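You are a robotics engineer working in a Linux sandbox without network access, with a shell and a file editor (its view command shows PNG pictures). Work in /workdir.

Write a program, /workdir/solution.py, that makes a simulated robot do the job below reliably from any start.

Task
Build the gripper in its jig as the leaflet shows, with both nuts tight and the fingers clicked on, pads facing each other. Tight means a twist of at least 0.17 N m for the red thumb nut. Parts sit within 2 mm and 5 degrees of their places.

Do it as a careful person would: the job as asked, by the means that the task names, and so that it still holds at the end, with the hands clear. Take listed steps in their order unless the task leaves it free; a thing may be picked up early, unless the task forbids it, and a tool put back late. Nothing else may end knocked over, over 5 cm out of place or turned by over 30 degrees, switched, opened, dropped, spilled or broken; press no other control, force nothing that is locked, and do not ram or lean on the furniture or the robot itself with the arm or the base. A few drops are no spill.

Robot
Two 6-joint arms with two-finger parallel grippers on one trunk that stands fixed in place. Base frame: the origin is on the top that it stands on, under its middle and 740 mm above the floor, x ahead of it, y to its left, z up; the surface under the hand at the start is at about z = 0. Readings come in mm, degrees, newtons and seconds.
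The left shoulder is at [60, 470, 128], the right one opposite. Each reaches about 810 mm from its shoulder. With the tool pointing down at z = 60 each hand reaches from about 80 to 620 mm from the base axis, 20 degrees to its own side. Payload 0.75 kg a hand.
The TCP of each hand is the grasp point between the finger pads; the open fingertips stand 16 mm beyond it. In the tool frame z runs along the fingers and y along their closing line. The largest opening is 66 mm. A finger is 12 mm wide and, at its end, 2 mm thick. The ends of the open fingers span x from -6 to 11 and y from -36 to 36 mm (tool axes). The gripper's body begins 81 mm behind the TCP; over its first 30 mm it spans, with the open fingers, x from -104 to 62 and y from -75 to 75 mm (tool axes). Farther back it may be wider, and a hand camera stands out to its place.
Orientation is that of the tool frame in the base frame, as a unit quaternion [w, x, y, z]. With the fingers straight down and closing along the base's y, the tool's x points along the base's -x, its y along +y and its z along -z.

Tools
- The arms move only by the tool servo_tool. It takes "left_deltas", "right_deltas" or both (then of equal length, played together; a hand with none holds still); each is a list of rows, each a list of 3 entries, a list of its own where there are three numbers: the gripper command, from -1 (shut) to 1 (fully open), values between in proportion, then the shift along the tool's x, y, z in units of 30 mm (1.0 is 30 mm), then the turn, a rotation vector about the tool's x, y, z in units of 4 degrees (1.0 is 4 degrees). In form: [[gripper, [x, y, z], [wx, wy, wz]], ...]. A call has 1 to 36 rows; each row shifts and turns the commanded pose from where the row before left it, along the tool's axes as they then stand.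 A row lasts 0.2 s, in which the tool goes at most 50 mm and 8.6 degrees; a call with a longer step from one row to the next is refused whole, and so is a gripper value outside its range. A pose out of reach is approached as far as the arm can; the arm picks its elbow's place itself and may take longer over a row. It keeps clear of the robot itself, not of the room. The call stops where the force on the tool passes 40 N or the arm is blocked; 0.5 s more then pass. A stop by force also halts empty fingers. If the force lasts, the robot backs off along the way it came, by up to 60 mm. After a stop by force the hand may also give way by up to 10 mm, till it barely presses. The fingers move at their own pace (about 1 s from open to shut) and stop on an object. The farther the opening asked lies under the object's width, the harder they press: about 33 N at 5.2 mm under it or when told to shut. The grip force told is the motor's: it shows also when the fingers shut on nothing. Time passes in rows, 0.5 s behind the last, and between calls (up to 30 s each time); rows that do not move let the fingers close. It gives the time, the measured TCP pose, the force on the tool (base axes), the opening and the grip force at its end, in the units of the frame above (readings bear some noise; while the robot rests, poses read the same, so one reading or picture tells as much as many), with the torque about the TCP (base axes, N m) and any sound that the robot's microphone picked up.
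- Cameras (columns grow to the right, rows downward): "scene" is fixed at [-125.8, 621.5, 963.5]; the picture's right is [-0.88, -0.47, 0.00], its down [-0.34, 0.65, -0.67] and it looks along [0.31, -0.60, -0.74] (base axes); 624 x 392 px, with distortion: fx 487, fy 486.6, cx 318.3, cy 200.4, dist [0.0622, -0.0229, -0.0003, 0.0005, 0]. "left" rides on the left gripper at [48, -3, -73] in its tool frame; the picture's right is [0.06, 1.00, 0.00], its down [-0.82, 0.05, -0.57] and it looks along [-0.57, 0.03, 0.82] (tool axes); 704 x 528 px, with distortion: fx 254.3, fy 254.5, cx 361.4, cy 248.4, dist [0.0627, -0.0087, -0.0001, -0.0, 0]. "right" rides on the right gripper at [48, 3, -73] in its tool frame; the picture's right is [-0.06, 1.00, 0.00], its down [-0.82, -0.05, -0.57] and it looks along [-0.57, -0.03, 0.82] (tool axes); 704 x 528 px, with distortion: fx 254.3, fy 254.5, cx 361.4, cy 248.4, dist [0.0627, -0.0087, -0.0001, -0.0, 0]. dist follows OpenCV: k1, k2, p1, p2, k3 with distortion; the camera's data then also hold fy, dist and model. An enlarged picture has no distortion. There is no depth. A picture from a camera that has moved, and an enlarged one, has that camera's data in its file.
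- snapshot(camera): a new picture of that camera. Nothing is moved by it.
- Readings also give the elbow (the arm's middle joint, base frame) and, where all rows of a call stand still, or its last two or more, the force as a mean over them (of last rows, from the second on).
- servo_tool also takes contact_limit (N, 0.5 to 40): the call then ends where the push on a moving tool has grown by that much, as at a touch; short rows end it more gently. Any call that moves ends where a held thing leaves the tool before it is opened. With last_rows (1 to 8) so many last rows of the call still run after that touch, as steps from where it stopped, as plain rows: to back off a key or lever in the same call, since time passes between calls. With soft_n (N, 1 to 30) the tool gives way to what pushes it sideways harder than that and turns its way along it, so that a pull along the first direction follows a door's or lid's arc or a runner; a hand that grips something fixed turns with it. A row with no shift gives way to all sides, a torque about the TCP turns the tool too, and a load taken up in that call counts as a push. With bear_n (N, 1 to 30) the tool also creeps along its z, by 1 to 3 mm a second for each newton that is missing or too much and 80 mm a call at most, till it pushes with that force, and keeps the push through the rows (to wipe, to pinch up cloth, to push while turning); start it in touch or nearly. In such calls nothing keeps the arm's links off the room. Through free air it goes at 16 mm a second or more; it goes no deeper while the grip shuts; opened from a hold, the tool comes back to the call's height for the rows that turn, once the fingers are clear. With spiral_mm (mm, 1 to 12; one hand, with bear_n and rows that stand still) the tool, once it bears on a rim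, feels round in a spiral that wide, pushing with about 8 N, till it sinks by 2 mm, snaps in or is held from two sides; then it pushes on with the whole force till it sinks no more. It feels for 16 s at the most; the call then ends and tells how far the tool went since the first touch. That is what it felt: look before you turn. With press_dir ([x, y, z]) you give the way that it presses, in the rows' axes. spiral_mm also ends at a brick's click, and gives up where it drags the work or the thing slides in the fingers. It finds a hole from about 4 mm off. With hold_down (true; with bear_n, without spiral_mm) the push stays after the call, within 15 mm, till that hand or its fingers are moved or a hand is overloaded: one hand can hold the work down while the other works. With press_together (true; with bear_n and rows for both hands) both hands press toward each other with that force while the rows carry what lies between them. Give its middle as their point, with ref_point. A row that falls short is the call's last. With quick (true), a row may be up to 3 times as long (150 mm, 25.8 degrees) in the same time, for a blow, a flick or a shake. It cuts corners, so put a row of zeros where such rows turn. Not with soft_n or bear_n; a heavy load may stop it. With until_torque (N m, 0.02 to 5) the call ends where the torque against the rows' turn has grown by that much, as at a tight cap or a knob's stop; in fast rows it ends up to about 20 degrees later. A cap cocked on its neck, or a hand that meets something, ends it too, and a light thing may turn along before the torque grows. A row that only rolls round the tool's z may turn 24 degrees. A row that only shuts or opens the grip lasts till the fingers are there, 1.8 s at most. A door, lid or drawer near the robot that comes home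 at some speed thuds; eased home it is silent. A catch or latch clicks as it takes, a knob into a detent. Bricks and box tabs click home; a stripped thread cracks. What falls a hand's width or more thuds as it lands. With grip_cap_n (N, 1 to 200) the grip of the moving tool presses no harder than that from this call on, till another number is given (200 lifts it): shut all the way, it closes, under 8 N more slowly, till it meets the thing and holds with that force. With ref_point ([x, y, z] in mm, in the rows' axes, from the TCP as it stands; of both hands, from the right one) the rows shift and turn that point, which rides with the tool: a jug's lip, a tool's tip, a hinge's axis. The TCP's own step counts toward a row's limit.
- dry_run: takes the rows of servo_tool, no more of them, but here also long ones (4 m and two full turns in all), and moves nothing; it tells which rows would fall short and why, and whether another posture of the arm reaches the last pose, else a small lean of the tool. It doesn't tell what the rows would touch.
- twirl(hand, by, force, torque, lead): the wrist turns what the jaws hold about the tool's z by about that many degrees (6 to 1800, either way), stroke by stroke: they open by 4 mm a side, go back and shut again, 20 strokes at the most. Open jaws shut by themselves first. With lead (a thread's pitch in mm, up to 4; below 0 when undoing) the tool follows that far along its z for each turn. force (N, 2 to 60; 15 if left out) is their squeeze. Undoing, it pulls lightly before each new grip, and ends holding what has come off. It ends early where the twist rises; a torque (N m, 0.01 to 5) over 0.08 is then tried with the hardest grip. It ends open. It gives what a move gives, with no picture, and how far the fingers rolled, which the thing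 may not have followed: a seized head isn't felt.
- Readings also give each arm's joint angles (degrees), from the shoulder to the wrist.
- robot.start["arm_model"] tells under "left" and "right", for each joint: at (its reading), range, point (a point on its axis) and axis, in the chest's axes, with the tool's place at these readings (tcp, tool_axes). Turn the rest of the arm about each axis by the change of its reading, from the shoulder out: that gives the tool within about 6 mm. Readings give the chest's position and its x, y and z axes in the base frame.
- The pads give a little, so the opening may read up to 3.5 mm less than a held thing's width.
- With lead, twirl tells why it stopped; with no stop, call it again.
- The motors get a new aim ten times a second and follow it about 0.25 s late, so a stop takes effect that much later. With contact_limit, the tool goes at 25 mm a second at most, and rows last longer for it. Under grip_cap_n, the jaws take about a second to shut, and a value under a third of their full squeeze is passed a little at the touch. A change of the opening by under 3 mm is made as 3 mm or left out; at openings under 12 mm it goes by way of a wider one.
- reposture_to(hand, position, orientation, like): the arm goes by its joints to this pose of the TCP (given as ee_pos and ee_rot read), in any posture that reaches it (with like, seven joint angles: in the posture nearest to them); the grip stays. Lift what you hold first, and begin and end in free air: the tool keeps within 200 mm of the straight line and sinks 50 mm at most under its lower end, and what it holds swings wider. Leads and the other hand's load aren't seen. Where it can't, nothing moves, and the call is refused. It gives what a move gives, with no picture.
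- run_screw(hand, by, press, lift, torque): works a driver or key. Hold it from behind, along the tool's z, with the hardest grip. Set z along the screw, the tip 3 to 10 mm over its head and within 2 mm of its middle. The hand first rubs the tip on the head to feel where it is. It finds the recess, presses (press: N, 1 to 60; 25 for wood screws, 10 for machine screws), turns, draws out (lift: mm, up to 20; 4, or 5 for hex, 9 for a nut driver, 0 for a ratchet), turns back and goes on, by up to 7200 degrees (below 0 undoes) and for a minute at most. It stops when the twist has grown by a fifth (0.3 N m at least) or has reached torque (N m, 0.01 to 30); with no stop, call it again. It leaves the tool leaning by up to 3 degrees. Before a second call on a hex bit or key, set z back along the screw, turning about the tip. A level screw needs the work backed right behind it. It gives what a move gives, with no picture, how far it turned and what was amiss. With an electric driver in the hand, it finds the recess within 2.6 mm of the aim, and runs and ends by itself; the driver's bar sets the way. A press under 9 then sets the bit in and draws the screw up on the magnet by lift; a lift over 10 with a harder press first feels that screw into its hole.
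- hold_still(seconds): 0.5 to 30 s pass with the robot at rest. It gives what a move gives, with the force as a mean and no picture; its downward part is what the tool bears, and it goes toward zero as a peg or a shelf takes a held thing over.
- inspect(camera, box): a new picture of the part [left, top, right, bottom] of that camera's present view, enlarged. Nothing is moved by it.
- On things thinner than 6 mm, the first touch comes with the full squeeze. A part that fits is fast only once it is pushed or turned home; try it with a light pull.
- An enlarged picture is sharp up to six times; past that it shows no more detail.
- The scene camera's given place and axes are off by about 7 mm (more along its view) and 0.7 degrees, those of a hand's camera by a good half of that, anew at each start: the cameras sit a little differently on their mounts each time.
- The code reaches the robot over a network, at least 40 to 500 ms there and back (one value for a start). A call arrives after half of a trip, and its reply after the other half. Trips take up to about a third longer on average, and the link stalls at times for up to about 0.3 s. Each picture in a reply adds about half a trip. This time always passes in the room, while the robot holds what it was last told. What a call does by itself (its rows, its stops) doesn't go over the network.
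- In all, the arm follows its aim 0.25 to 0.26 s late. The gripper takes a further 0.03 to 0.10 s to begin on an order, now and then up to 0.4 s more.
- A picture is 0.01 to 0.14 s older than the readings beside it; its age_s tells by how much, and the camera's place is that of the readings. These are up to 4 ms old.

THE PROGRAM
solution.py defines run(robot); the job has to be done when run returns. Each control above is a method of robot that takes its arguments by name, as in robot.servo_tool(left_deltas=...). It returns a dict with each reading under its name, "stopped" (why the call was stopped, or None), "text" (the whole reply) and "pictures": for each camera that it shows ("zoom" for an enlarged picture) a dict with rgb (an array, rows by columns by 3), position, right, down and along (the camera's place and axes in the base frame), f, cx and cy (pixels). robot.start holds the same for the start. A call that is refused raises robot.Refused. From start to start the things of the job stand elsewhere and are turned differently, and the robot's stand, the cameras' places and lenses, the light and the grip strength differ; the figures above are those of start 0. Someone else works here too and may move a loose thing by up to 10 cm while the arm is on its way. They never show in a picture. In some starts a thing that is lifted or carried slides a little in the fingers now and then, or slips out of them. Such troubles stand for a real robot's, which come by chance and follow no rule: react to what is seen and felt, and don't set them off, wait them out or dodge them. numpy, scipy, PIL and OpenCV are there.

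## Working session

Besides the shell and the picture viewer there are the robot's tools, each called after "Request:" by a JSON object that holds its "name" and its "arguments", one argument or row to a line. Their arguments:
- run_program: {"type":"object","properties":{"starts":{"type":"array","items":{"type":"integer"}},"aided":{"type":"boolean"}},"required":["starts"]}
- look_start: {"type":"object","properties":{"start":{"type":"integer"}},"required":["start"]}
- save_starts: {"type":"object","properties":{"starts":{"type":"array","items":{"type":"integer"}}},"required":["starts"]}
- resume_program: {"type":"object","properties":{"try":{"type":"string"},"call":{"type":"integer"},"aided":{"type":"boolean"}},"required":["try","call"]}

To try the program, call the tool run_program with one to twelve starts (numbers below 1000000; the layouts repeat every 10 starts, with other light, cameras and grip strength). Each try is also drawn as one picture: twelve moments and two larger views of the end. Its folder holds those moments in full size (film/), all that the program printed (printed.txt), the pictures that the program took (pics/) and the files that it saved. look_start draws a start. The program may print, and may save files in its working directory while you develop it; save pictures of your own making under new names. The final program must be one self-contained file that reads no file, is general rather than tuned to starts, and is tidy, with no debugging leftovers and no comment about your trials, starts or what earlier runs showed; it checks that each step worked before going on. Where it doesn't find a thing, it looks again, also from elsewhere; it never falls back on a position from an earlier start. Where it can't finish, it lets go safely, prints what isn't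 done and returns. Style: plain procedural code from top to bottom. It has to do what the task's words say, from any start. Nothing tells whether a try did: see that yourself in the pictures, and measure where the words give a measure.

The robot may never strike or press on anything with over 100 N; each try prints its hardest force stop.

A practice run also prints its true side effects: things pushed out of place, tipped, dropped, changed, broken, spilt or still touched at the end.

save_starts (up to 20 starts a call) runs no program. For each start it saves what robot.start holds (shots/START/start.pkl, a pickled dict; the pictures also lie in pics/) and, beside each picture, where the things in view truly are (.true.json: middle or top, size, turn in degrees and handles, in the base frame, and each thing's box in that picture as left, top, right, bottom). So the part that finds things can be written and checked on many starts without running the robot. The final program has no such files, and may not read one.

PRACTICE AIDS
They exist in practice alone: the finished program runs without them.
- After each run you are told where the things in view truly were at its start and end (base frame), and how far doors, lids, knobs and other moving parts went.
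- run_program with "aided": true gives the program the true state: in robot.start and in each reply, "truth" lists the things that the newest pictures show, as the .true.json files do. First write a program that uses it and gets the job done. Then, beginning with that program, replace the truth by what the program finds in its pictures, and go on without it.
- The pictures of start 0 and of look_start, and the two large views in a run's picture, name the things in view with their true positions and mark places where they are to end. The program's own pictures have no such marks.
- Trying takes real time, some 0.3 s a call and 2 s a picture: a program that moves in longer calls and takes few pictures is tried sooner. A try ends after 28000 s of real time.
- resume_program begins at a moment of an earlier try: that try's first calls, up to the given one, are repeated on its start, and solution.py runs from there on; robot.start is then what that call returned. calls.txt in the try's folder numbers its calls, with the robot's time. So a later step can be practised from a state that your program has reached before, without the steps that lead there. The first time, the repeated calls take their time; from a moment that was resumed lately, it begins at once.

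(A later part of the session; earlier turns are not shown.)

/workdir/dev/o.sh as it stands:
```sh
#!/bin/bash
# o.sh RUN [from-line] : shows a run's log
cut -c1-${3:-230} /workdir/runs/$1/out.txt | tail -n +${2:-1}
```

```bash
cd /workdir; dev/o.sh 019_start0 1 190 | grep -v "seek\|confirm"
```

```text
70 94s calibrate_on_jig -> [[-0.9, -0.1, -0.7, 0.9, -0.3, 0.6, -0.5, 1.7, 4.8], [-1.2, -0.8, 0.2, 2.0, 0.6, -1.9, 1.1, -1.9, -3.3]] cpu 25
85 158s CHECKPOINT survey 85
85 158s plan -> plate left grip [0.0, 0.0, 4.5, 0.0, 180.0, 0.0] w 48.0 c 1.0 lean 0/0 last True to [175.9, -50.0, 10.0, -0.0, -0.0, -90.5] cpu 3
85 158s pick 
89 167s  measure -> q 0.89 d [-0.2, 0.7, 1.3, 0.3, -0.3, 0.1] est-truth [ 2.4 -0.   1.5] yaw 24.0 tilt 0 
94 173s  measure -> q 0.93 d [-0.2, 0.3, 0.3, 0.1, -0.0, 0.0] est-truth [2.2 0.2 1.8] yaw 24.0 tilt 0 
101 183s  settle 7 [0.51, -0.68, 1.58, 1.28, 0.94, -0.06]
105 189s  see_hold -> 0.44 q 0.89 d [0.1, -0.2, -0.0, -0.0, 0.1, -0.1] gap 47.7 est-truth [ 1.3 -0.9  2. ] yaw 24.0 tilt 0 
105 189s insert 
108 192s  see_hold -> 0.71 q 0.88 d [0.1, 0.4, 0.3, 0.3, -0.1, 0.0] gap 47.7 est-truth [-0.1 -0.2  0.9] yaw 90.0 tilt 1 
110 196s  settle 1 [0.41, -0.66, 2.76, 0.07, 0.28, -0.04]
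111 196s  see_hold -> 0.03 q 0.89 d [0.0, 0.0, 0.0, -0.0, -0.0, 0.0] gap 47.7 est-truth [0.4 0.4 1.3] yaw 90.0 tilt 1 
112 198s  press: short by [0.1, -0.5, 2.5] F [-2.0, 4.0, 4.0] rel [-0.02, -0.26, 15.06, 0.73, 0.3, -179.96]
113 200s  press: short by [0.1, -0.3, 6.9] F [1.0, -5.0, 15.0] rel [-0.3, -0.2, 12.9, -0.17, -0.33, -179.97]
114 201s  press: short by [0.1, -0.3, 3.9] F [1.0, -7.0, 12.0] rel [-0.3, -0.2, 12.8, -0.17, -0.33, -179.97]
115 203s  stir -> 2 F [-1.0, 1.0, 6.0] rel [-0.01, -0.01, 10.97, 0.22, 0.05, -179.97] 
116 203s  see_hold -> 0.56 q 0.89 d [-0.0, 0.1, 0.4, 0.1, 0.1, -0.1] gap 47.7 est-truth [ 0.9 -0.2  1.5] yaw 90.0 tilt 0 
117 205s  press: short by [0.0, 0.0, 5.3] F [0.0, 1.0, 8.0] rel [0.11, -0.05, 11.28, -0.29, -0.01, 179.91]
118 206s  press: short by [0.0, 0.0, 3.9] F [0.0, 3.0, 6.0] rel [0.08, -0.07, 11.19, -0.17, 0.12, 179.91]
119 209s  stir -> 3 F [-4.0, 15.0, 3.0] rel [0.07, -0.0, 11.1, 0.22, 0.24, 179.99] 
120 209s  see_hold -> 0.47 q 0.88 d [0.0, 0.1, 0.1, 0.3, -0.1, -0.0] gap 47.7 est-truth [ 0.5 -0.3  1.3] yaw 90.0 tilt 0 
121 211s  press: short by [0.0, -0.0, 5.2] F [-2.0, 2.0, 10.0] rel [0.04, -0.14, 11.2, -0.23, 0.36, 179.96]
122 212s  press: short by [0.0, -0.0, 4.0] F [-3.0, 3.0, 9.0] rel [0.04, -0.14, 11.2, -0.23, 0.36, 179.96]
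123 215s  stir -> 4 F [-4.0, 13.0, 3.0] rel [-0.02, -0.07, 11.01, -0.79, -0.1, -179.96] 
124 215s  see_hold -> 1.10 q 0.88 d [-0.0, 0.2, 0.2, 0.7, -0.2, -0.0] gap 47.7 est-truth [ 0.6 -0.1  1.1] yaw 90.0 tilt 0 
125 216s  press: short by [-0.1, 0.1, 5.0] F [1.0, -5.0, 15.0] rel [0.13, 0.03, 10.98, 0.28, -0.38, -180.0]
129 221s measure -> q 0.90 d [0.1, -0.3, 1.2, 0.2, -0.3, -0.0] est-truth [ 0.7 -0.4  1.2] yaw 90.0 tilt 0 rel [-0.35, -0.07, 11.18, -0.29, 0.49, 179.98] 
129 221s CHECKPOINT 0 129
129 221s plan -> motor left grip [0.0, 0.0, 21.0, 0.0, 180.0, 0.0] w 35.0 c 0.7 lean 0/0 last True to [175.9, -50.0, 18.5, -0.0, -0.0, -90.5] cpu 3
129 221s pick 
133 230s  measure -> q 0.95 d [-0.0, 0.3, -0.6, 0.2, -0.6, -0.2] est-truth [ 2.5  0.8 -1.1] yaw 4.0 tilt 0 
138 237s  measure -> q 0.93 d [-0.1, 0.1, 0.5, 0.1, 0.0, 0.0] est-truth [ 2.4  0.9 -0.5] yaw 4.0 tilt 0 
145 247s  settle 7 [-0.27, -0.25, -1.46, 1.48, 0.1, -0.04]
149 252s  see_hold -> 1.06 q 0.93 d [0.0, -0.7, 0.4, 0.3, -0.1, -0.0] gap 34.8 est-truth [2.2 1.3 0.5] yaw 4.0 tilt 0 
149 252s insert 
154 259s  see_hold -> 0.69 q 0.90 d [0.1, 0.3, 0.5, -0.2, -0.1, -0.1] gap 34.8 est-truth [0.7 0.4 0.4] yaw 90.0 tilt 1 
159 267s  settle 4 [0.36, -0.17, 2.9, 0.34, -0.14, 0.13]
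160 267s  see_hold -> 0.04 q 0.91 d [0.0, 0.0, 0.0, 0.0, -0.0, 0.0] gap 34.8 est-truth [ 0.3 -0.5  0.8] yaw 90.0 tilt 0 
161 269s  press: short by [0.2, -0.5, 0.6] F [1.0, -3.0, 2.0] rel [0.05, -0.52, 20.09, 0.95, -0.34, -179.84]
162 270s  press: short by [0.4, -0.4, 5.3] F [3.0, -14.0, 4.0] rel [-0.48, -0.52, 19.82, -0.32, -0.34, -179.85]
163 271s  press: short by [0.5, -0.3, 3.8] F [3.0, -13.0, 13.0] rel [-0.8, -0.62, 19.64, -1.34, -0.34, -179.68]
164 274s  stir -> 2 F [-4.0, 15.0, 6.0] rel [-0.18, -0.43, 19.61, 0.57, 0.09, 179.83] 
165 274s  see_hold -> 0.53 q 0.87 d [-0.0, 0.2, 0.3, 0.4, -0.0, -0.1] gap 34.8 est-truth [ 0.1 -0.1  0.4] yaw 90.0 tilt 0 
166 276s  press: short by [0.6, -0.6, 5.3] F [-0.0, -4.0, 16.0] rel [-0.64, -0.6, 19.76, -0.21, -0.1, -179.92]
167 277s  press: short by [0.5, -0.6, 4.0] F [1.0, 2.0, 12.0] rel [-0.65, -0.6, 19.77, 0.21, 0.35, 180.0]
168 280s  stir -> 3 F [-4.0, 12.0, 4.0] rel [-0.48, -0.4, 19.59, 0.98, 0.61, 179.75] 
169 280s  see_hold -> 0.29 q 0.88 d [0.0, 0.2, 0.0, 0.5, -0.0, 0.0] gap 34.8 est-truth [ 1.  -0.3  0.3] yaw 90.0 tilt 0 
170 281s  press: short by [0.4, -0.6, 5.1] F [2.0, -8.0, 15.0] rel [-0.84, -0.53, 19.61, 0.65, 0.39, 179.92]
174 286s measure -> q 0.94 d [0.5, -0.6, 0.5, 0.3, -0.5, -0.0] est-truth [ 0.2  0.3 -0.5] yaw 90.0 tilt 0 rel [-0.6, -0.53, 19.04, -0.41, 0.77, 179.96] 
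174 286s CHECKPOINT 1 174
174 286s plan -> body right grip [0.0, 0.0, 20.0, 180.0, 0.0, 0.0] w 48.0 c 0.4 lean 0/0 last True to [175.9, -50.0, 22.5, -0.0, -0.0, -90.5] 
174 286s pick 
179 296s  measure -> q 0.97 d [0.1, 0.2, 0.6, 0.2, -0.3, -0.0] est-truth [-0.4 -0.7  1.3] yaw 180.0 tilt 0 
184 301s  measure -> q 0.95 d [-0.3, 0.1, 0.0, 0.2, -0.0, -0.0] est-truth [-0.7 -0.7  1.3] yaw 180.0 tilt 0 
191 312s  settle 7 [1.44, 1.82, -0.2, 0.16, 0.14, 0.06]
195 317s  see_hold -> 0.64 q 0.94 d [-0.1, -0.3, 0.3, 0.0, 0.0, 0.2] gap 47.7 est-truth [-0.3 -0.7  1.5] yaw -180.0 tilt 1 
195 317s insert 
200 324s  see_hold -> 0.29 q 0.90 d [-0.1, -0.2, 0.1, -0.1, -0.1, 0.0] gap 47.7 est-truth [0.1 0.3 0.1] yaw -90.0 tilt 1 
203 329s  settle 2 [0.39, 0.13, 3.79, 0.23, -0.29, -0.02]
204 329s  see_hold -> 0.10 q 0.89 d [-0.0, -0.0, 0.0, -0.0, 0.0, 0.0] gap 47.7 est-truth [0.2 0.3 1. ] yaw -90.0 tilt 0 
205 331s  press: short by [-0.2, -0.4, 0.0] F [-2.0, -6.0, -2.0] rel [-0.72, -0.11, 79.09, -0.82, -0.0, -179.94]
206 333s  press: short by [-0.6, -0.8, 0.6] F [0.0, 3.0, 1.0] rel [-0.82, 0.64, 69.68, -0.06, -0.07, 179.98]
207 334s  press: short by [-0.1, 0.1, 0.0] F [-0.0, 0.0, 1.0] rel [0.11, 0.15, 59.7, -0.05, -0.04, 179.93]
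208 336s  press: short by [0.1, -0.5, 0.6] F [-0.0, 2.0, 1.0] rel [-0.55, -0.13, 50.32, -0.2, 0.02, -179.96]
209 337s  press: short by [-0.5, -0.4, 1.3] F [2.0, 2.0, 1.0] rel [-0.35, 0.36, 41.61, -0.03, 0.27, 179.99]
210 339s  press: short by [-0.2, -0.5, 0.9] F [-0.0, 1.0, 1.0] rel [-0.56, 0.13, 32.54, 0.1, 0.17, 179.94]
211 341s  press: short by [-0.1, -0.6, 2.0] F [-0.0, 1.0, 1.0] rel [-0.63, 0.04, 24.55, 0.11, 0.2, 179.9]
212 342s  press: short by [-0.2, -0.3, 5.3] F [1.0, 1.0, 12.0] rel [-0.33, 0.13, 23.75, 0.11, 0.2, 179.9]
213 343s  press: short by [-0.2, -0.3, 3.9] F [-0.0, 0.0, 11.0] rel [-0.29, 0.07, 23.64, -0.01, 0.33, 179.89]
214 346s  stir -> 2 F [-1.0, -5.0, 8.0] rel [0.2, -0.18, 23.57, -0.16, -0.04, 179.89] 
215 346s  see_hold -> 0.20 q 0.89 d [0.1, 0.0, -0.1, -0.1, -0.1, 0.1] gap 47.7 est-truth [1.4 0.3 0.8] yaw -90.0 tilt 0 
216 348s  press: short by [0.2, 0.3, 4.9] F [2.0, 4.0, 12.0] rel [0.38, -0.32, 23.36, -0.29, 0.34, 179.95]
220 352s measure -> q 0.93 d [0.2, 0.3, 0.9, -0.2, -0.3, -0.1] est-truth [0.9 0.4 0.7] yaw -90.0 tilt 0 rel [0.29, -0.16, 23.44, 0.37, 0.41, 179.87] 
220 352s CHECKPOINT 2 220
221 352s plan -> pinion right grip [0.0, 0.0, 12.1, 0.0, 180.0, 0.0] w 13.4 c 1.7 lean 0/0 last True to [175.9, -50.0, 56.5, 0.0, 0.0, 89.5] cpu 9
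221 352s pick 
226 368s  measure -> q 0.84 d [-0.1, -0.6, 0.4, -0.0, -0.1, -0.4] est-truth [1.6 0.6 0.3] yaw -82.0 tilt 0 
231 375s  measure -> q 0.87 d [0.2, -0.2, 0.4, -0.1, -0.0, -0.1] est-truth [1.8 0.4 0.7] yaw -82.0 tilt 0 
238 385s  settle 7 [-0.11, -0.01, 0.44, -1.12, 0.03, 0.18]
242 390s  see_hold -> 0.44 q 0.88 d [-0.3, 0.1, -0.2, -0.3, 0.1, 0.2] gap 12.9 est-truth [1.  0.7 0.1] yaw -81.0 tilt 1 
242 390s insert 
247 397s  see_hold -> 0.16 q 0.87 d [0.1, -0.0, 0.1, -0.0, -0.1, -0.0] gap 12.9 est-truth [0.5 0.2 0.6] yaw 30.0 tilt 0 
255 409s  settle 7 [0.09, 1.19, 3.47, -0.02, 0.4, -0.09]
256 409s  see_hold -> 0.13 q 0.87 d [0.0, -0.1, 0.1, -0.0, -0.1, -0.2] gap 12.9 est-truth [1. 0. 1.] yaw 30.0 tilt 0 
257 411s  press: short by [-0.1, 0.1, 3.3] F [-1.0, -1.0, 3.0] rel [0.5, 0.17, 73.86, 0.49, 0.39, -0.28]
258 413s  press: short by [-0.0, -0.5, 0.5] F [0.0, 2.0, 3.0] rel [-0.56, 0.01, 64.3, -0.03, 0.09, 0.05]
259 414s  press: short by [0.0, 0.2, 3.7] F [0.0, 1.0, 10.0] rel [0.18, 0.03, 58.03, 0.12, 0.09, -0.06]
260 416s  press: short by [0.2, 0.6, 4.0] F [0.0, 4.0, 13.0] rel [0.78, -0.14, 58.02, 0.03, -0.31, -0.07]
261 418s  stir -> 2 F [-1.0, -2.0, 9.0] rel [0.87, -0.12, 58.01, -0.06, -0.72, -0.08] 
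262 418s  see_hold -> 0.61 q 0.85 d [0.0, -0.2, -0.3, -1.2, -0.1, 0.0] gap 12.9 est-truth [1.  0.9 0.8] yaw 30.0 tilt 0 
263 420s  press: short by [0.2, 0.4, 5.3] F [1.0, 9.0, 3.0] rel [0.81, -0.18, 57.84, 0.04, -0.77, -0.0]
264 421s  press: short by [0.2, 0.6, 3.9] F [-2.0, -10.0, 3.0] rel [0.82, -0.24, 57.72, -0.11, -0.44, -0.08]
265 424s  stir -> 3 F [-3.0, -9.0, 2.0] rel [2.05, -0.2, 57.42, -0.19, -0.51, -0.24] 
266 424s  see_hold -> 0.57 q 0.86 d [-0.0, -0.4, -0.0, -1.5, 0.2, -0.1] gap 12.9 est-truth [ 1.  -0.1  0.5] yaw 30.0 tilt 0 
267 426s  press: short by [0.1, 0.8, 5.5] F [1.0, 9.0, 3.0] rel [1.18, -0.03, 58.0, 0.05, -0.8, 0.16]
268 427s  press: short by [0.4, 0.5, 4.0] F [-3.0, -9.0, 1.0] rel [0.75, -0.45, 57.98, -0.03, -0.55, 0.32]
269 429s  stir -> 4 F [-2.0, -8.0, -0.0] rel [1.55, -0.44, 57.47, -0.19, -0.38, 0.32] 
270 429s  see_hold -> 0.59 q 0.85 d [-0.0, -0.4, 0.1, -1.4, 0.1, -0.1] gap 12.9 est-truth [1.2 0.2 0.5] yaw 30.0 tilt 0 
271 431s  press: short by [0.6, 0.9, 5.3] F [2.0, 11.0, 1.0] rel [1.08, -0.63, 57.85, -0.02, -0.42, 0.14]
272 432s  press: short by [0.6, 1.2, 3.6] F [1.0, -1.0, 8.0] rel [1.54, -0.56, 57.45, -0.03, -0.75, 0.14]
273 435s  stir -> 5 F [-2.0, -8.0, 5.0] rel [-0.61, 0.67, 57.5, -0.35, -0.72, -0.13] 
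274 435s  see_hold -> 0.58 q 0.85 d [-0.1, -0.4, 0.1, -1.5, 0.3, -0.2] gap 12.9 est-truth [1.2 0.2 0.6] yaw 30.0 tilt 0 
283 448s  settle 7 [0.52, 1.15, 4.02, 0.37, 0.3, 0.06]
284 448s  see_hold -> 0.52 q 0.86 d [0.0, 0.0, 0.4, 0.6, -0.2, -0.0] gap 12.9 est-truth [ 0.3 -0.1  0.7] yaw 30.0 tilt 1 
285 450s  press: short by [0.1, 0.3, 3.1] F [-2.0, -1.0, 3.0] rel [0.72, -0.3, 73.63, 0.37, -0.37, 0.04]
286 451s  press: short by [0.2, -1.5, 1.5] F [1.0, 1.0, 3.0] rel [-1.35, -0.2, 65.08, -0.05, -0.27, -0.04]
287 453s  press: short by [0.3, -0.4, 2.9] F [1.0, 0.0, 9.0] rel [-0.2, -0.35, 57.98, -0.15, -0.34, -0.08]
288 454s  press: short by [0.3, -0.3, 5.4] F [2.0, -1.0, 9.0] rel [-0.1, -0.35, 57.88, -0.15, -0.34, -0.08]
289 455s  press: short by [0.2, -0.3, 4.0] F [1.0, 2.0, 10.0] rel [-0.1, -0.25, 57.88, -0.15, -0.34, -0.0]
290 458s  stir -> 2 F [1.0, 2.0, 12.0] rel [0.01, -0.21, 57.88, -0.26, -0.58, 0.23] 
291 458s  see_hold -> 0.45 q 0.86 d [-0.0, -0.2, -0.2, -0.9, 0.1, -0.1] gap 12.9 est-truth [1.  0.2 0.7] yaw 30.0 tilt 0 
292 460s  press: short by [0.3, 0.3, 5.0] F [-1.0, -4.0, 10.0] rel [0.61, -0.35, 57.52, -0.13, -0.54, 0.18]
296 464s measure -> q 0.85 d [0.3, 0.3, 1.9, -0.1, 0.0, -0.1] est-truth [1.2 0.3 1.4] yaw 30.0 tilt 0 rel [0.28, -0.31, 58.37, 0.02, 0.1, -0.11] 
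296 464s CHECKPOINT 3 296
296 464s plan -> rack right grip [20.0, 1.6, 15.0, 0.0, 180.0, 0.0] w 6.9 c 1.9 lean 0/0 last True to [160.9, -49.8, 56.5, 0.0, 0.0, 89.5] 
296 464s pick 
300 473s  measure -> q 0.87 d [-0.4, -0.0, 0.3, -0.1, 0.3, 0.0] est-truth [-0.3  2.4  0.9] yaw 57.0 tilt 0 
305 479s  measure -> q 0.90 d [-0.1, -0.1, 0.1, -0.1, -0.2, -0.0] est-truth [-0.4  2.3  1. ] yaw 57.0 tilt 0 
312 490s  settle 7 [-0.69, 1.09, 0.27, -1.14, 0.01, 0.18]
316 494s  see_hold -> 1.21 q 0.87 d [0.1, -0.0, 0.5, -1.2, 0.2, 0.2] gap 5.9 est-truth [0.2 1.6 1.6] yaw 57.0 tilt 1 
316 494s insert 
321 504s  see_hold -> 0.87 q 0.85 d [0.0, 0.1, -0.5, -0.6, 0.4, -0.1] gap 5.9 est-truth [0.7 0.4 1. ] yaw -90.0 tilt 2 
329 516s  settle 7 [0.15, 0.58, 3.19, 0.22, -0.3, -0.06]
330 516s  see_hold -> 1.00 q 0.86 d [0.0, -0.3, 0.8, 0.3, 0.0, 0.1] gap 5.9 est-truth [ 0.8 -0.1  1.8] yaw -90.0 tilt 0 
330 516s  settle 0 [0.2, 0.31, 3.81, 0.54, -0.32, 0.05]
331 516s  see_hold -> 0.37 q 0.86 d [-0.0, -0.1, 0.2, -0.3, -0.1, 0.0] gap 5.9 est-truth [ 0.8 -0.2  2. ] yaw -90.0 tilt 0 
332 518s  press: short by [-0.2, 0.2, 2.0] F [-0.0, -1.0, 2.0] rel [-0.52, 15.27, 66.03, -0.2, 0.5, 0.04]
333 520s  press: short by [-0.2, -1.0, 3.3] F [-0.0, 4.0, 15.0] rel [-0.82, 15.26, 59.16, 0.08, -0.33, -0.02]
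334 521s  press: short by [-0.1, 0.5, 6.9] F [0.0, 1.0, 15.0] rel [0.85, 15.13, 59.16, 0.07, -0.65, -0.02]
335 522s  press: short by [-0.2, 0.3, 4.2] F [-0.0, -6.0, 1.0] rel [0.48, 15.25, 59.27, 0.08, -0.33, -0.01]
336 525s  stir -> 2 F [-1.0, -4.0, 6.0] rel [0.84, 15.31, 59.2, -0.08, -0.48, -0.18] 
337 525s  see_hold -> 0.51 q 0.89 d [0.2, 0.0, -0.4, -0.2, -0.3, 0.2] gap 5.9 est-truth [0.6 0.7 1.9] yaw -90.0 tilt 0 
338 527s  press: short by [-0.1, 0.7, 6.4] F [-1.0, 5.0, 16.0] rel [1.18, 15.09, 58.57, 0.14, -0.9, 0.17]
339 528s  press: short by [-0.1, 0.9, 4.3] F [-1.0, -8.0, 3.0] rel [1.28, 15.13, 58.59, -0.1, -0.79, -0.31]
340 530s  stir -> 3 F [-1.0, -8.0, 2.0] rel [2.15, 14.99, 58.42, -0.27, -0.95, -0.24] 
341 530s  see_hold -> 0.43 q 0.87 d [0.0, -0.1, -0.1, -0.6, -0.1, -0.1] gap 5.9 est-truth [0.6 0.7 1.2] yaw -90.0 tilt 0 
342 532s  press: short by [0.2, 1.8, 5.9] F [0.0, 5.0, 16.0] rel [2.18, 15.04, 58.15, 0.19, -0.78, -0.22]
343 533s  press: short by [0.1, 1.8, 4.3] F [2.0, 11.0, 13.0] rel [2.27, 15.13, 58.1, 0.18, -0.94, -0.23]
344 536s  stir -> 4 F [-2.0, -7.0, 6.0] rel [-1.96, 15.51, 57.95, -0.3, -0.6, -0.0] 
345 536s  see_hold -> 0.56 q 0.85 d [0.1, -0.0, 0.1, -0.8, -0.0, 0.0] gap 5.9 est-truth [1.4 1.2 1. ] yaw -90.0 tilt 0 
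346 538s  press: short by [0.1, -0.6, 5.2] F [1.0, 3.0, 16.0] rel [-0.3, 14.9, 57.49, 0.07, -0.52, 0.04]
350 542s measure -> q 0.88 d [-0.3, -1.0, 1.0, 0.6, -0.2, -0.0] est-truth [0.4 0.6 0.5] yaw -90.0 tilt 0 rel [-0.97, 15.29, 57.51, -0.18, -0.64, -0.01] 
350 542s CHECKPOINT 4 350
350 542s plan -> rack left grip [20.0, 1.6, 15.0, 0.0, 180.0, 0.0] w 6.9 c 1.9 lean 0/0 last True to [190.9, -50.1, 56.5, -0.0, -0.0, -90.5] 
350 542s pick 
356 555s  measure -> q 0.87 d [0.2, 0.1, 0.4, 0.3, 0.3, 0.3] est-truth [3.8 2.1 0.7] yaw -27.0 tilt 0 
361 561s  measure -> q 0.90 d [0.1, 0.1, 0.1, 0.0, -0.1, -0.0] est-truth [3.8 2.2 0.8] yaw -27.0 tilt 0 
364 566s  settle 3 [-0.19, 0.06, -0.27, -0.31, -0.0, -0.44]
368 570s  see_hold -> 0.24 q 0.90 d [-0.1, 0.0, -0.1, -0.2, 0.0, -0.1] gap 5.9 est-truth [ 2.6  1.8 -0. ] yaw -28.0 tilt 1 
368 570s insert 
374 581s  see_hold -> 0.28 q 0.84 d [0.1, 0.1, 0.1, -0.0, 0.3, -0.4] gap 5.9 est-truth [ 0.1 -0.4  1.2] yaw 89.0 tilt 2 
382 593s  settle 7 [-0.32, -0.88, 6.65, -0.09, -0.63, -0.01]
383 593s  see_hold -> 0.34 q 0.86 d [0.1, 0.1, 0.3, -0.1, -0.1, -0.0] gap 5.9 est-truth [ 0.7 -0.6  1.9] yaw 90.0 tilt 0 
384 595s  press: short by [-1.9, -0.4, 5.9] F [1.0, -5.0, 9.0] rel [-0.7, -12.66, 69.62, 0.24, -0.82, -179.98]
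385 596s  press: short by [-1.7, -1.9, 9.9] F [2.0, -19.0, 7.0] rel [-2.33, -13.38, 69.2, 1.28, 0.07, 179.83]
386 598s  press: short by [0.1, -0.9, 3.7] F [-6.0, 21.0, -3.0] rel [-1.0, -15.14, 68.87, 0.38, -0.05, 179.85]
387 600s  stir -> 2 F [-5.0, 18.0, -5.0] rel [0.46, -15.22, 63.84, -0.51, -0.18, 179.84] 
388 600s  see_hold -> 0.42 q 0.88 d [-0.1, 0.2, 0.3, 0.2, 0.4, 0.1] gap 5.9 est-truth [ 0.2 -0.4  2.1] yaw 90.0 tilt 1 
389 602s  press: short by [-0.6, -0.3, 5.0] F [6.0, -19.0, 5.0] rel [-0.45, -14.51, 58.97, -0.44, -0.25, -179.98]
390 603s  press: short by [-0.5, -0.2, 4.1] F [-1.0, 3.0, 5.0] rel [-0.44, -14.53, 58.91, -0.7, -0.0, -179.99]
391 606s  stir -> 3 F [-1.0, 6.0, 2.0] rel [-2.41, -15.05, 58.72, 1.2, 0.0, 179.93] 
392 606s  see_hold -> 0.10 q 0.85 d [-0.0, -0.0, -0.1, -0.1, -0.1, 0.0] gap 5.9 est-truth [-0.3  0.   1.7] yaw 90.0 tilt 0 
393 608s  press: short by [-0.1, -1.6, 6.5] F [1.0, -2.0, 10.0] rel [-1.96, -14.91, 58.71, -1.07, -0.12, -179.95]
394 609s  press: short by [-0.1, -1.6, 4.2] F [1.0, -6.0, 8.0] rel [-1.96, -14.91, 58.71, -1.07, -0.12, -179.95]
395 612s  stir -> 4 F [-4.0, 20.0, -1.0] rel [2.12, -14.93, 58.93, -0.08, -0.0, 179.97] 
396 612s  see_hold -> 0.94 q 0.82 d [0.1, 0.0, 0.8, 0.2, -0.1, -0.2] gap 5.9 est-truth [-0.   0.4  2.6] yaw 90.0 tilt 0 
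397 614s  press: short by [0.1, 0.6, 6.9] F [2.0, -3.0, 12.0] rel [0.51, -14.99, 59.32, -0.26, 0.01, -179.71]
398 615s  press: short by [-0.2, -0.1, 4.4] F [-4.0, 20.0, 1.0] rel [-0.13, -14.83, 59.65, 0.13, 0.12, 179.97]
399 617s  stir -> 5 F [2.0, -5.0, 6.0] rel [-4.1, -14.77, 59.14, 1.27, 0.25, 179.64] 
400 617s  see_hold -> 0.62 q 0.81 d [0.1, 0.2, 0.3, 0.5, 0.1, -0.5] gap 5.9 est-truth [0.9 0.9 2.7] yaw 90.0 tilt 0 
408 629s  settle 6 [0.31, -0.46, 3.5, -0.19, -0.4, 0.0]
409 629s  see_hold -> 0.75 q 0.86 d [-0.0, -0.2, -0.6, 0.2, -0.4, 0.6] gap 5.9 est-truth [-0.3 -0.4  1.7] yaw 91.0 tilt 0 
416 639s  settle 7 [-0.22, -0.92, 2.43, -0.22, -0.23, 0.09]
417 639s  see_hold -> 0.25 q 0.88 d [0.0, -0.0, -0.0, 0.3, -0.2, 0.1] gap 5.9 est-truth [ 0.5 -0.9  1.5] yaw 90.0 tilt 0 
418 641s  press: short by [0.6, -0.7, 5.5] F [-5.0, 18.0, -0.0] rel [-1.57, -15.26, 69.27, -0.0, -1.06, -179.83]
419 642s  press: short by [-0.2, -2.3, 10.0] F [6.0, -18.0, 6.0] rel [-2.76, -15.07, 68.99, 1.39, 0.44, 179.82]
420 644s  press: short by [-0.4, -0.4, 1.7] F [-4.0, 16.0, -2.0] rel [-0.44, -14.5, 66.71, -0.13, 0.08, -179.85]
421 646s  stir -> 2 F [-0.0, -2.0, 2.0] rel [0.38, -14.77, 65.68, 0.26, 0.21, -179.85] 
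422 646s  see_hold -> 0.82 q 0.88 d [0.1, 0.3, 0.2, 1.1, -0.3, 0.1] gap 5.9 est-truth [ 0.6 -0.3  2.1] yaw 90.0 tilt 1 
423 648s  press: short by [-0.4, -1.4, 2.6] F [5.0, -20.0, 3.0] rel [-1.58, -14.66, 58.62, 0.51, -0.03, 179.69]
424 650s  press: short by [-0.0, -1.7, 5.9] F [2.0, -10.0, 15.0] rel [-1.99, -15.03, 58.28, -0.77, -0.21, -179.99]
425 651s  press: short by [-0.1, -1.8, 4.2] F [0.0, -4.0, 7.0] rel [-2.09, -15.03, 58.28, -0.77, -0.21, -179.99]
426 653s  stir -> 3 F [-5.0, 18.0, -1.0] rel [0.34, -14.73, 58.25, 0.89, 0.1, 179.67] 
427 653s  see_hold -> 1.64 q 0.84 d [0.1, 0.5, 0.6, 2.0, -0.3, -0.2] gap 5.9 est-truth [ 0.8 -0.5  2. ] yaw 90.0 tilt 1 
428 655s  press: short by [-0.2, -1.4, 6.2] F [4.0, -18.0, 6.0] rel [-1.68, -14.96, 58.52, 0.79, 0.23, 179.89]
429 656s  press: short by [-0.1, -1.2, 4.2] F [-2.0, 6.0, 2.0] rel [-1.53, -14.93, 58.49, -0.92, -0.09, -179.86]
430 659s  stir -> 4 F [-6.0, 18.0, -2.0] rel [0.49, -14.41, 58.25, -0.54, 0.32, -179.55] 
431 659s  see_hold -> 1.11 q 0.88 d [0.0, 0.5, 0.7, 0.7, -0.2, -0.0] gap 5.9 est-truth [0.5 0.1 2. ] yaw 90.0 tilt 1 
432 661s  press: short by [0.1, -1.4, 6.4] F [1.0, -6.0, 11.0] rel [-1.63, -15.17, 58.73, 0.63, 0.15, 179.86]
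433 662s  press: short by [0.1, -1.5, 4.1] F [1.0, -6.0, 9.0] rel [-1.74, -15.08, 58.74, -0.62, -0.14, -179.89]
434 665s  stir -> 5 F [-6.0, 18.0, 0.0] rel [0.83, -15.21, 58.88, -0.37, -0.14, -179.9] 
435 665s  see_hold -> 0.81 q 0.85 d [0.0, 0.3, 0.1, 1.5, 0.1, -0.1] gap 5.9 est-truth [-0.2 -0.3  1.9] yaw 90.0 tilt 1 
440 672s  settle 3 [0.07, -0.62, 5.23, -0.3, 0.05, -0.05]
441 672s  see_hold -> 0.42 q 0.81 d [-0.0, -0.1, -0.1, -0.7, 0.0, 0.2] gap 5.9 est-truth [-0.1 -0.2  1.3] yaw 90.0 tilt 1 
442 674s  press: short by [0.8, -0.3, 5.2] F [-3.0, 10.0, 0.0] rel [-0.42, -15.61, 68.91, -1.18, -0.03, -179.89]
443 675s  press: short by [0.9, -1.0, 9.9] F [3.0, -11.0, 15.0] rel [-1.55, -15.95, 68.44, -1.56, -0.15, -179.88]
444 676s  press: short by [-0.9, -1.0, 4.5] F [-5.0, 18.0, -4.0] rel [-1.23, -14.09, 68.8, -0.68, -0.02, -179.89]
445 679s  stir -> 2 F [-2.0, 6.0, -0.0] rel [-0.9, -14.39, 68.82, 0.04, 0.16, 179.96] 
446 679s  see_hold -> 1.14 q 0.86 d [0.0, 0.3, 0.5, 1.2, -0.2, 0.0] gap 5.9 est-truth [-0.   0.3  1.4] yaw 90.0 tilt 1 
447 681s  press: short by [-0.3, -0.8, 1.4] F [5.0, -18.0, 0.0] rel [-0.63, -14.7, 60.84, -0.38, -0.09, 179.91]
448 683s  press: short by [-0.1, -0.6, 6.2] F [4.0, -16.0, 2.0] rel [-0.69, -14.91, 58.63, 0.27, 0.02, 179.99]
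449 684s  press: short by [-0.0, -0.5, 4.1] F [1.0, -6.0, 7.0] rel [-0.78, -15.09, 58.54, 0.77, 0.28, 179.99]
450 686s  stir -> 3 F [-4.0, 13.0, -2.0] rel [1.12, -14.82, 58.33, 0.76, 0.05, 179.73] 
451 686s  see_hold -> 0.75 q 0.86 d [-0.1, 0.3, 0.3, 1.0, 0.2, 0.0] gap 5.9 est-truth [-0.1 -0.6  1.7] yaw 90.0 tilt 1 
452 688s  press: short by [0.2, 0.1, 5.9] F [3.0, -10.0, 13.0] rel [-0.13, -15.27, 58.25, -0.64, -0.11, -179.98]
453 690s  press: short by [-0.2, 0.2, 4.3] F [-4.0, 15.0, -3.0] rel [0.0, -14.85, 58.48, -0.52, -0.22, -179.82]
454 692s  stir -> 4 F [5.0, -14.0, 9.0] rel [-4.09, -15.23, 58.32, 0.9, 0.4, 179.71] 
455 692s  see_hold -> 0.76 q 0.84 d [0.0, 0.3, 0.3, 0.9, 0.0, -0.2] gap 5.9 est-truth [ 0.1 -0.5  1.6] yaw 90.0 tilt 0 
456 694s  press: short by [0.2, -0.4, 6.5] F [4.0, -17.0, 3.0] rel [-0.75, -15.26, 58.73, -1.18, -0.2, -179.98]
457 695s  press: short by [-0.2, 0.5, 3.8] F [-3.0, 10.0, -2.0] rel [0.31, -14.92, 58.42, -0.67, -0.44, -179.89]
458 698s  stir -> 5 F [4.0, -14.0, 9.0] rel [-3.67, -14.12, 58.31, 0.16, 0.22, 179.79] 
459 698s  see_hold -> 0.87 q 0.88 d [0.1, 0.3, 0.4, 1.0, -0.1, -0.0] gap 5.9 est-truth [ 0.4 -0.7  1.7] yaw 90.0 tilt 1 
468 710s  settle 7 [0.89, -0.37, 5.75, -0.21, 0.3, 0.2]
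469 710s  see_hold -> 1.07 q 0.82 d [-0.1, -0.3, -0.6, -0.8, 0.1, 0.4] gap 5.9 est-truth [ 0.1 -0.3  1.1] yaw 90.0 tilt 1 
470 712s  settle 1 [0.38, -0.38, 3.74, -0.91, 0.43, 0.12]
471 712s  see_hold -> 0.40 q 0.81 d [-0.2, -0.1, 0.1, -0.4, 0.5, -0.2] gap 5.9 est-truth [ 0.6 -0.2  1. ] yaw 90.0 tilt 1 
472 714s  press: short by [-0.2, -0.2, 4.7] F [-4.0, 16.0, 2.0] rel [-0.66, -14.98, 68.43, 1.84, -1.38, 179.9]
473 716s  press: short by [0.1, -0.9, 10.1] F [0.0, 4.0, 12.0] rel [-1.36, -15.16, 68.23, 1.47, 0.03, 179.82]
474 717s  press: short by [-0.1, -1.3, 4.5] F [-4.0, 15.0, -0.0] rel [-1.55, -15.05, 68.6, 0.58, 0.4, 179.93]
475 720s  stir -> 2 F [-3.0, 11.0, -0.0] rel [-1.35, -14.93, 68.36, 0.83, 0.65, 179.94] 
476 720s  see_hold -> 0.25 q 0.82 d [0.0, -0.1, -0.1, -0.2, -0.0, -0.0] gap 5.9 est-truth [-0.3  0.   0.3] yaw 90.0 tilt 0 
477 722s  press: short by [0.0, -2.0, 10.1] F [2.0, -6.0, 17.0] rel [-2.58, -15.32, 68.08, 1.59, 0.59, 179.82]
478 723s  press: short by [-0.1, -1.2, 4.5] F [-5.0, 14.0, -1.0] rel [-1.6, -14.85, 68.35, -1.09, -0.05, -179.86]
479 725s  stir -> 3 F [-2.0, 9.0, 2.0] rel [-1.39, -15.87, 68.1, -1.34, 0.24, -179.55] 
480 725s  see_hold -> 0.23 q 0.84 d [0.2, 0.0, 0.0, 0.0, -0.4, 0.1] gap 5.9 est-truth [-0.2  0.   0.4] yaw 90.0 tilt 0 
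481 727s  press: short by [0.9, -1.3, 9.8] F [4.0, -9.0, 16.0] rel [-1.77, -16.09, 67.87, -1.52, -0.64, -179.9]
482 728s  press: short by [-1.1, -1.2, 3.2] F [0.0, 1.0, 2.0] rel [-1.36, -14.11, 67.05, 0.37, 0.31, 179.68]
483 731s  stir -> 4 F [2.0, -2.0, 1.0] rel [0.36, -14.32, 58.57, -1.03, -0.37, 179.96] 
484 731s  see_hold -> 1.21 q 0.86 d [0.2, 0.4, 0.5, 1.3, -0.2, -0.1] gap 5.9 est-truth [-0.1  0.1  1. ] yaw 90.0 tilt 2 
485 733s  press: short by [-0.5, -1.0, 5.5] F [3.0, -15.0, 6.0] rel [-1.24, -14.55, 57.84, 0.77, 0.0, 179.8]
486 734s  press: short by [-0.5, -0.9, 4.1] F [-1.0, 1.0, 9.0] rel [-1.26, -14.59, 57.71, -1.02, -0.46, -179.85]
487 737s  stir -> 5 F [-4.0, 13.0, 3.0] rel [-1.14, -14.55, 57.76, -1.28, 0.08, -179.63] 
488 737s  see_hold -> 0.74 q 0.84 d [-0.0, 0.2, 0.2, 1.2, 0.2, -0.2] gap 5.9 est-truth [ 0.7 -0.4  1. ] yaw 90.0 tilt 1 
489 738s  insert TROUBLE the rack does not go in
489 738s Traceback (most recent call last):
  File "/workdir/dev/harness.py", line 102, in guarded
    try: f()
         ~^^
  File "solution.py", line 7, in main
    core.fit_part(kind,end); checkpoint(str(i))
    ~~~~~~~~~~~~~^^^^^^^^^^
  File "/workdir/dev/core.py", line 1409, in fit_part
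    insert(arm, target)
    ~~~~~~^^^^^^^^^^^^^
  File "/workdir/dev/harness.py", line 42, in g
    try: r=f(*a,**k)
           ~^^^^^^^^
  File "/workdir/dev/core.py", line 1368, in insert
    raise Trouble(f'the {part["kind"]} does not go in')
core.Trouble: the rack does not go in

489 738s END cpu 106
```

```bash
cd /workdir; ls; ls dev dev/src; wc -l dev/src/*; ls runs | tail -8; cat solution.py
```

```text
dev
pics
runs
shots
solution.py
start0
v
dev:
__pycache__
big.pkl
build.py
c1.py
c2.py
c3.py
c4.py
c5.py
c6.py
c7.py
cal0.pkl
cal1.pkl
cal2.pkl
cal3.pkl
cal4.pkl
cal5.pkl
cal7.pkl
cal8.pkl
cal9.pkl
core.py
dv.py
e1.py
e2.py
e3.py
e4.py
e5.py
e6.py
e7.py
e8.py
e9.py
harness.py
jig0.pkl
jig1.pkl
jig2.pkl
jig3.pkl
jig4.pkl
jig5.pkl
jig7.pkl
jig8.pkl
jig9.pkl
o.sh
o1
o2
pfit.py
shapes.py
sheet.py
smalla.pkl
smallb.pkl
src
t1.py
t2.py
t3.py
t4.py
t5.py
t6.py
t7.py
t8.py
tile.py
vis.py
xlib.py

dev/src:
a_frames.py
b_shapes.py
c_vision.py
d_arm.py
e_look.py
f_find.py
g_move.py
h_plan.py
i_survey.py
j_handle.py
k_run.py
   72 dev/src/a_frames.py
  155 dev/src/b_shapes.py
  146 dev/src/c_vision.py
   96 dev/src/d_arm.py
   79 dev/src/e_look.py
  168 dev/src/f_find.py
  192 dev/src/g_move.py
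  172 dev/src/h_plan.py
  135 dev/src/i_survey.py
  169 dev/src/j_handle.py
   45 dev/src/k_run.py
 1429 total
013_start0
014_start0
015_start0
016_start0
017_start0
018_start0
019_start0
019_start5
import sys; sys.path.insert(0,'/workdir/dev')
from harness import *
def main():
    for hand in SIDES: arms[hand]=new_arm(hand)
    core.survey(); checkpoint('survey')
    for i,(kind,end) in enumerate(STEPS[:7]):
        core.fit_part(kind,end); checkpoint(str(i))
def run(robot):
    install(robot); guarded(main)
```

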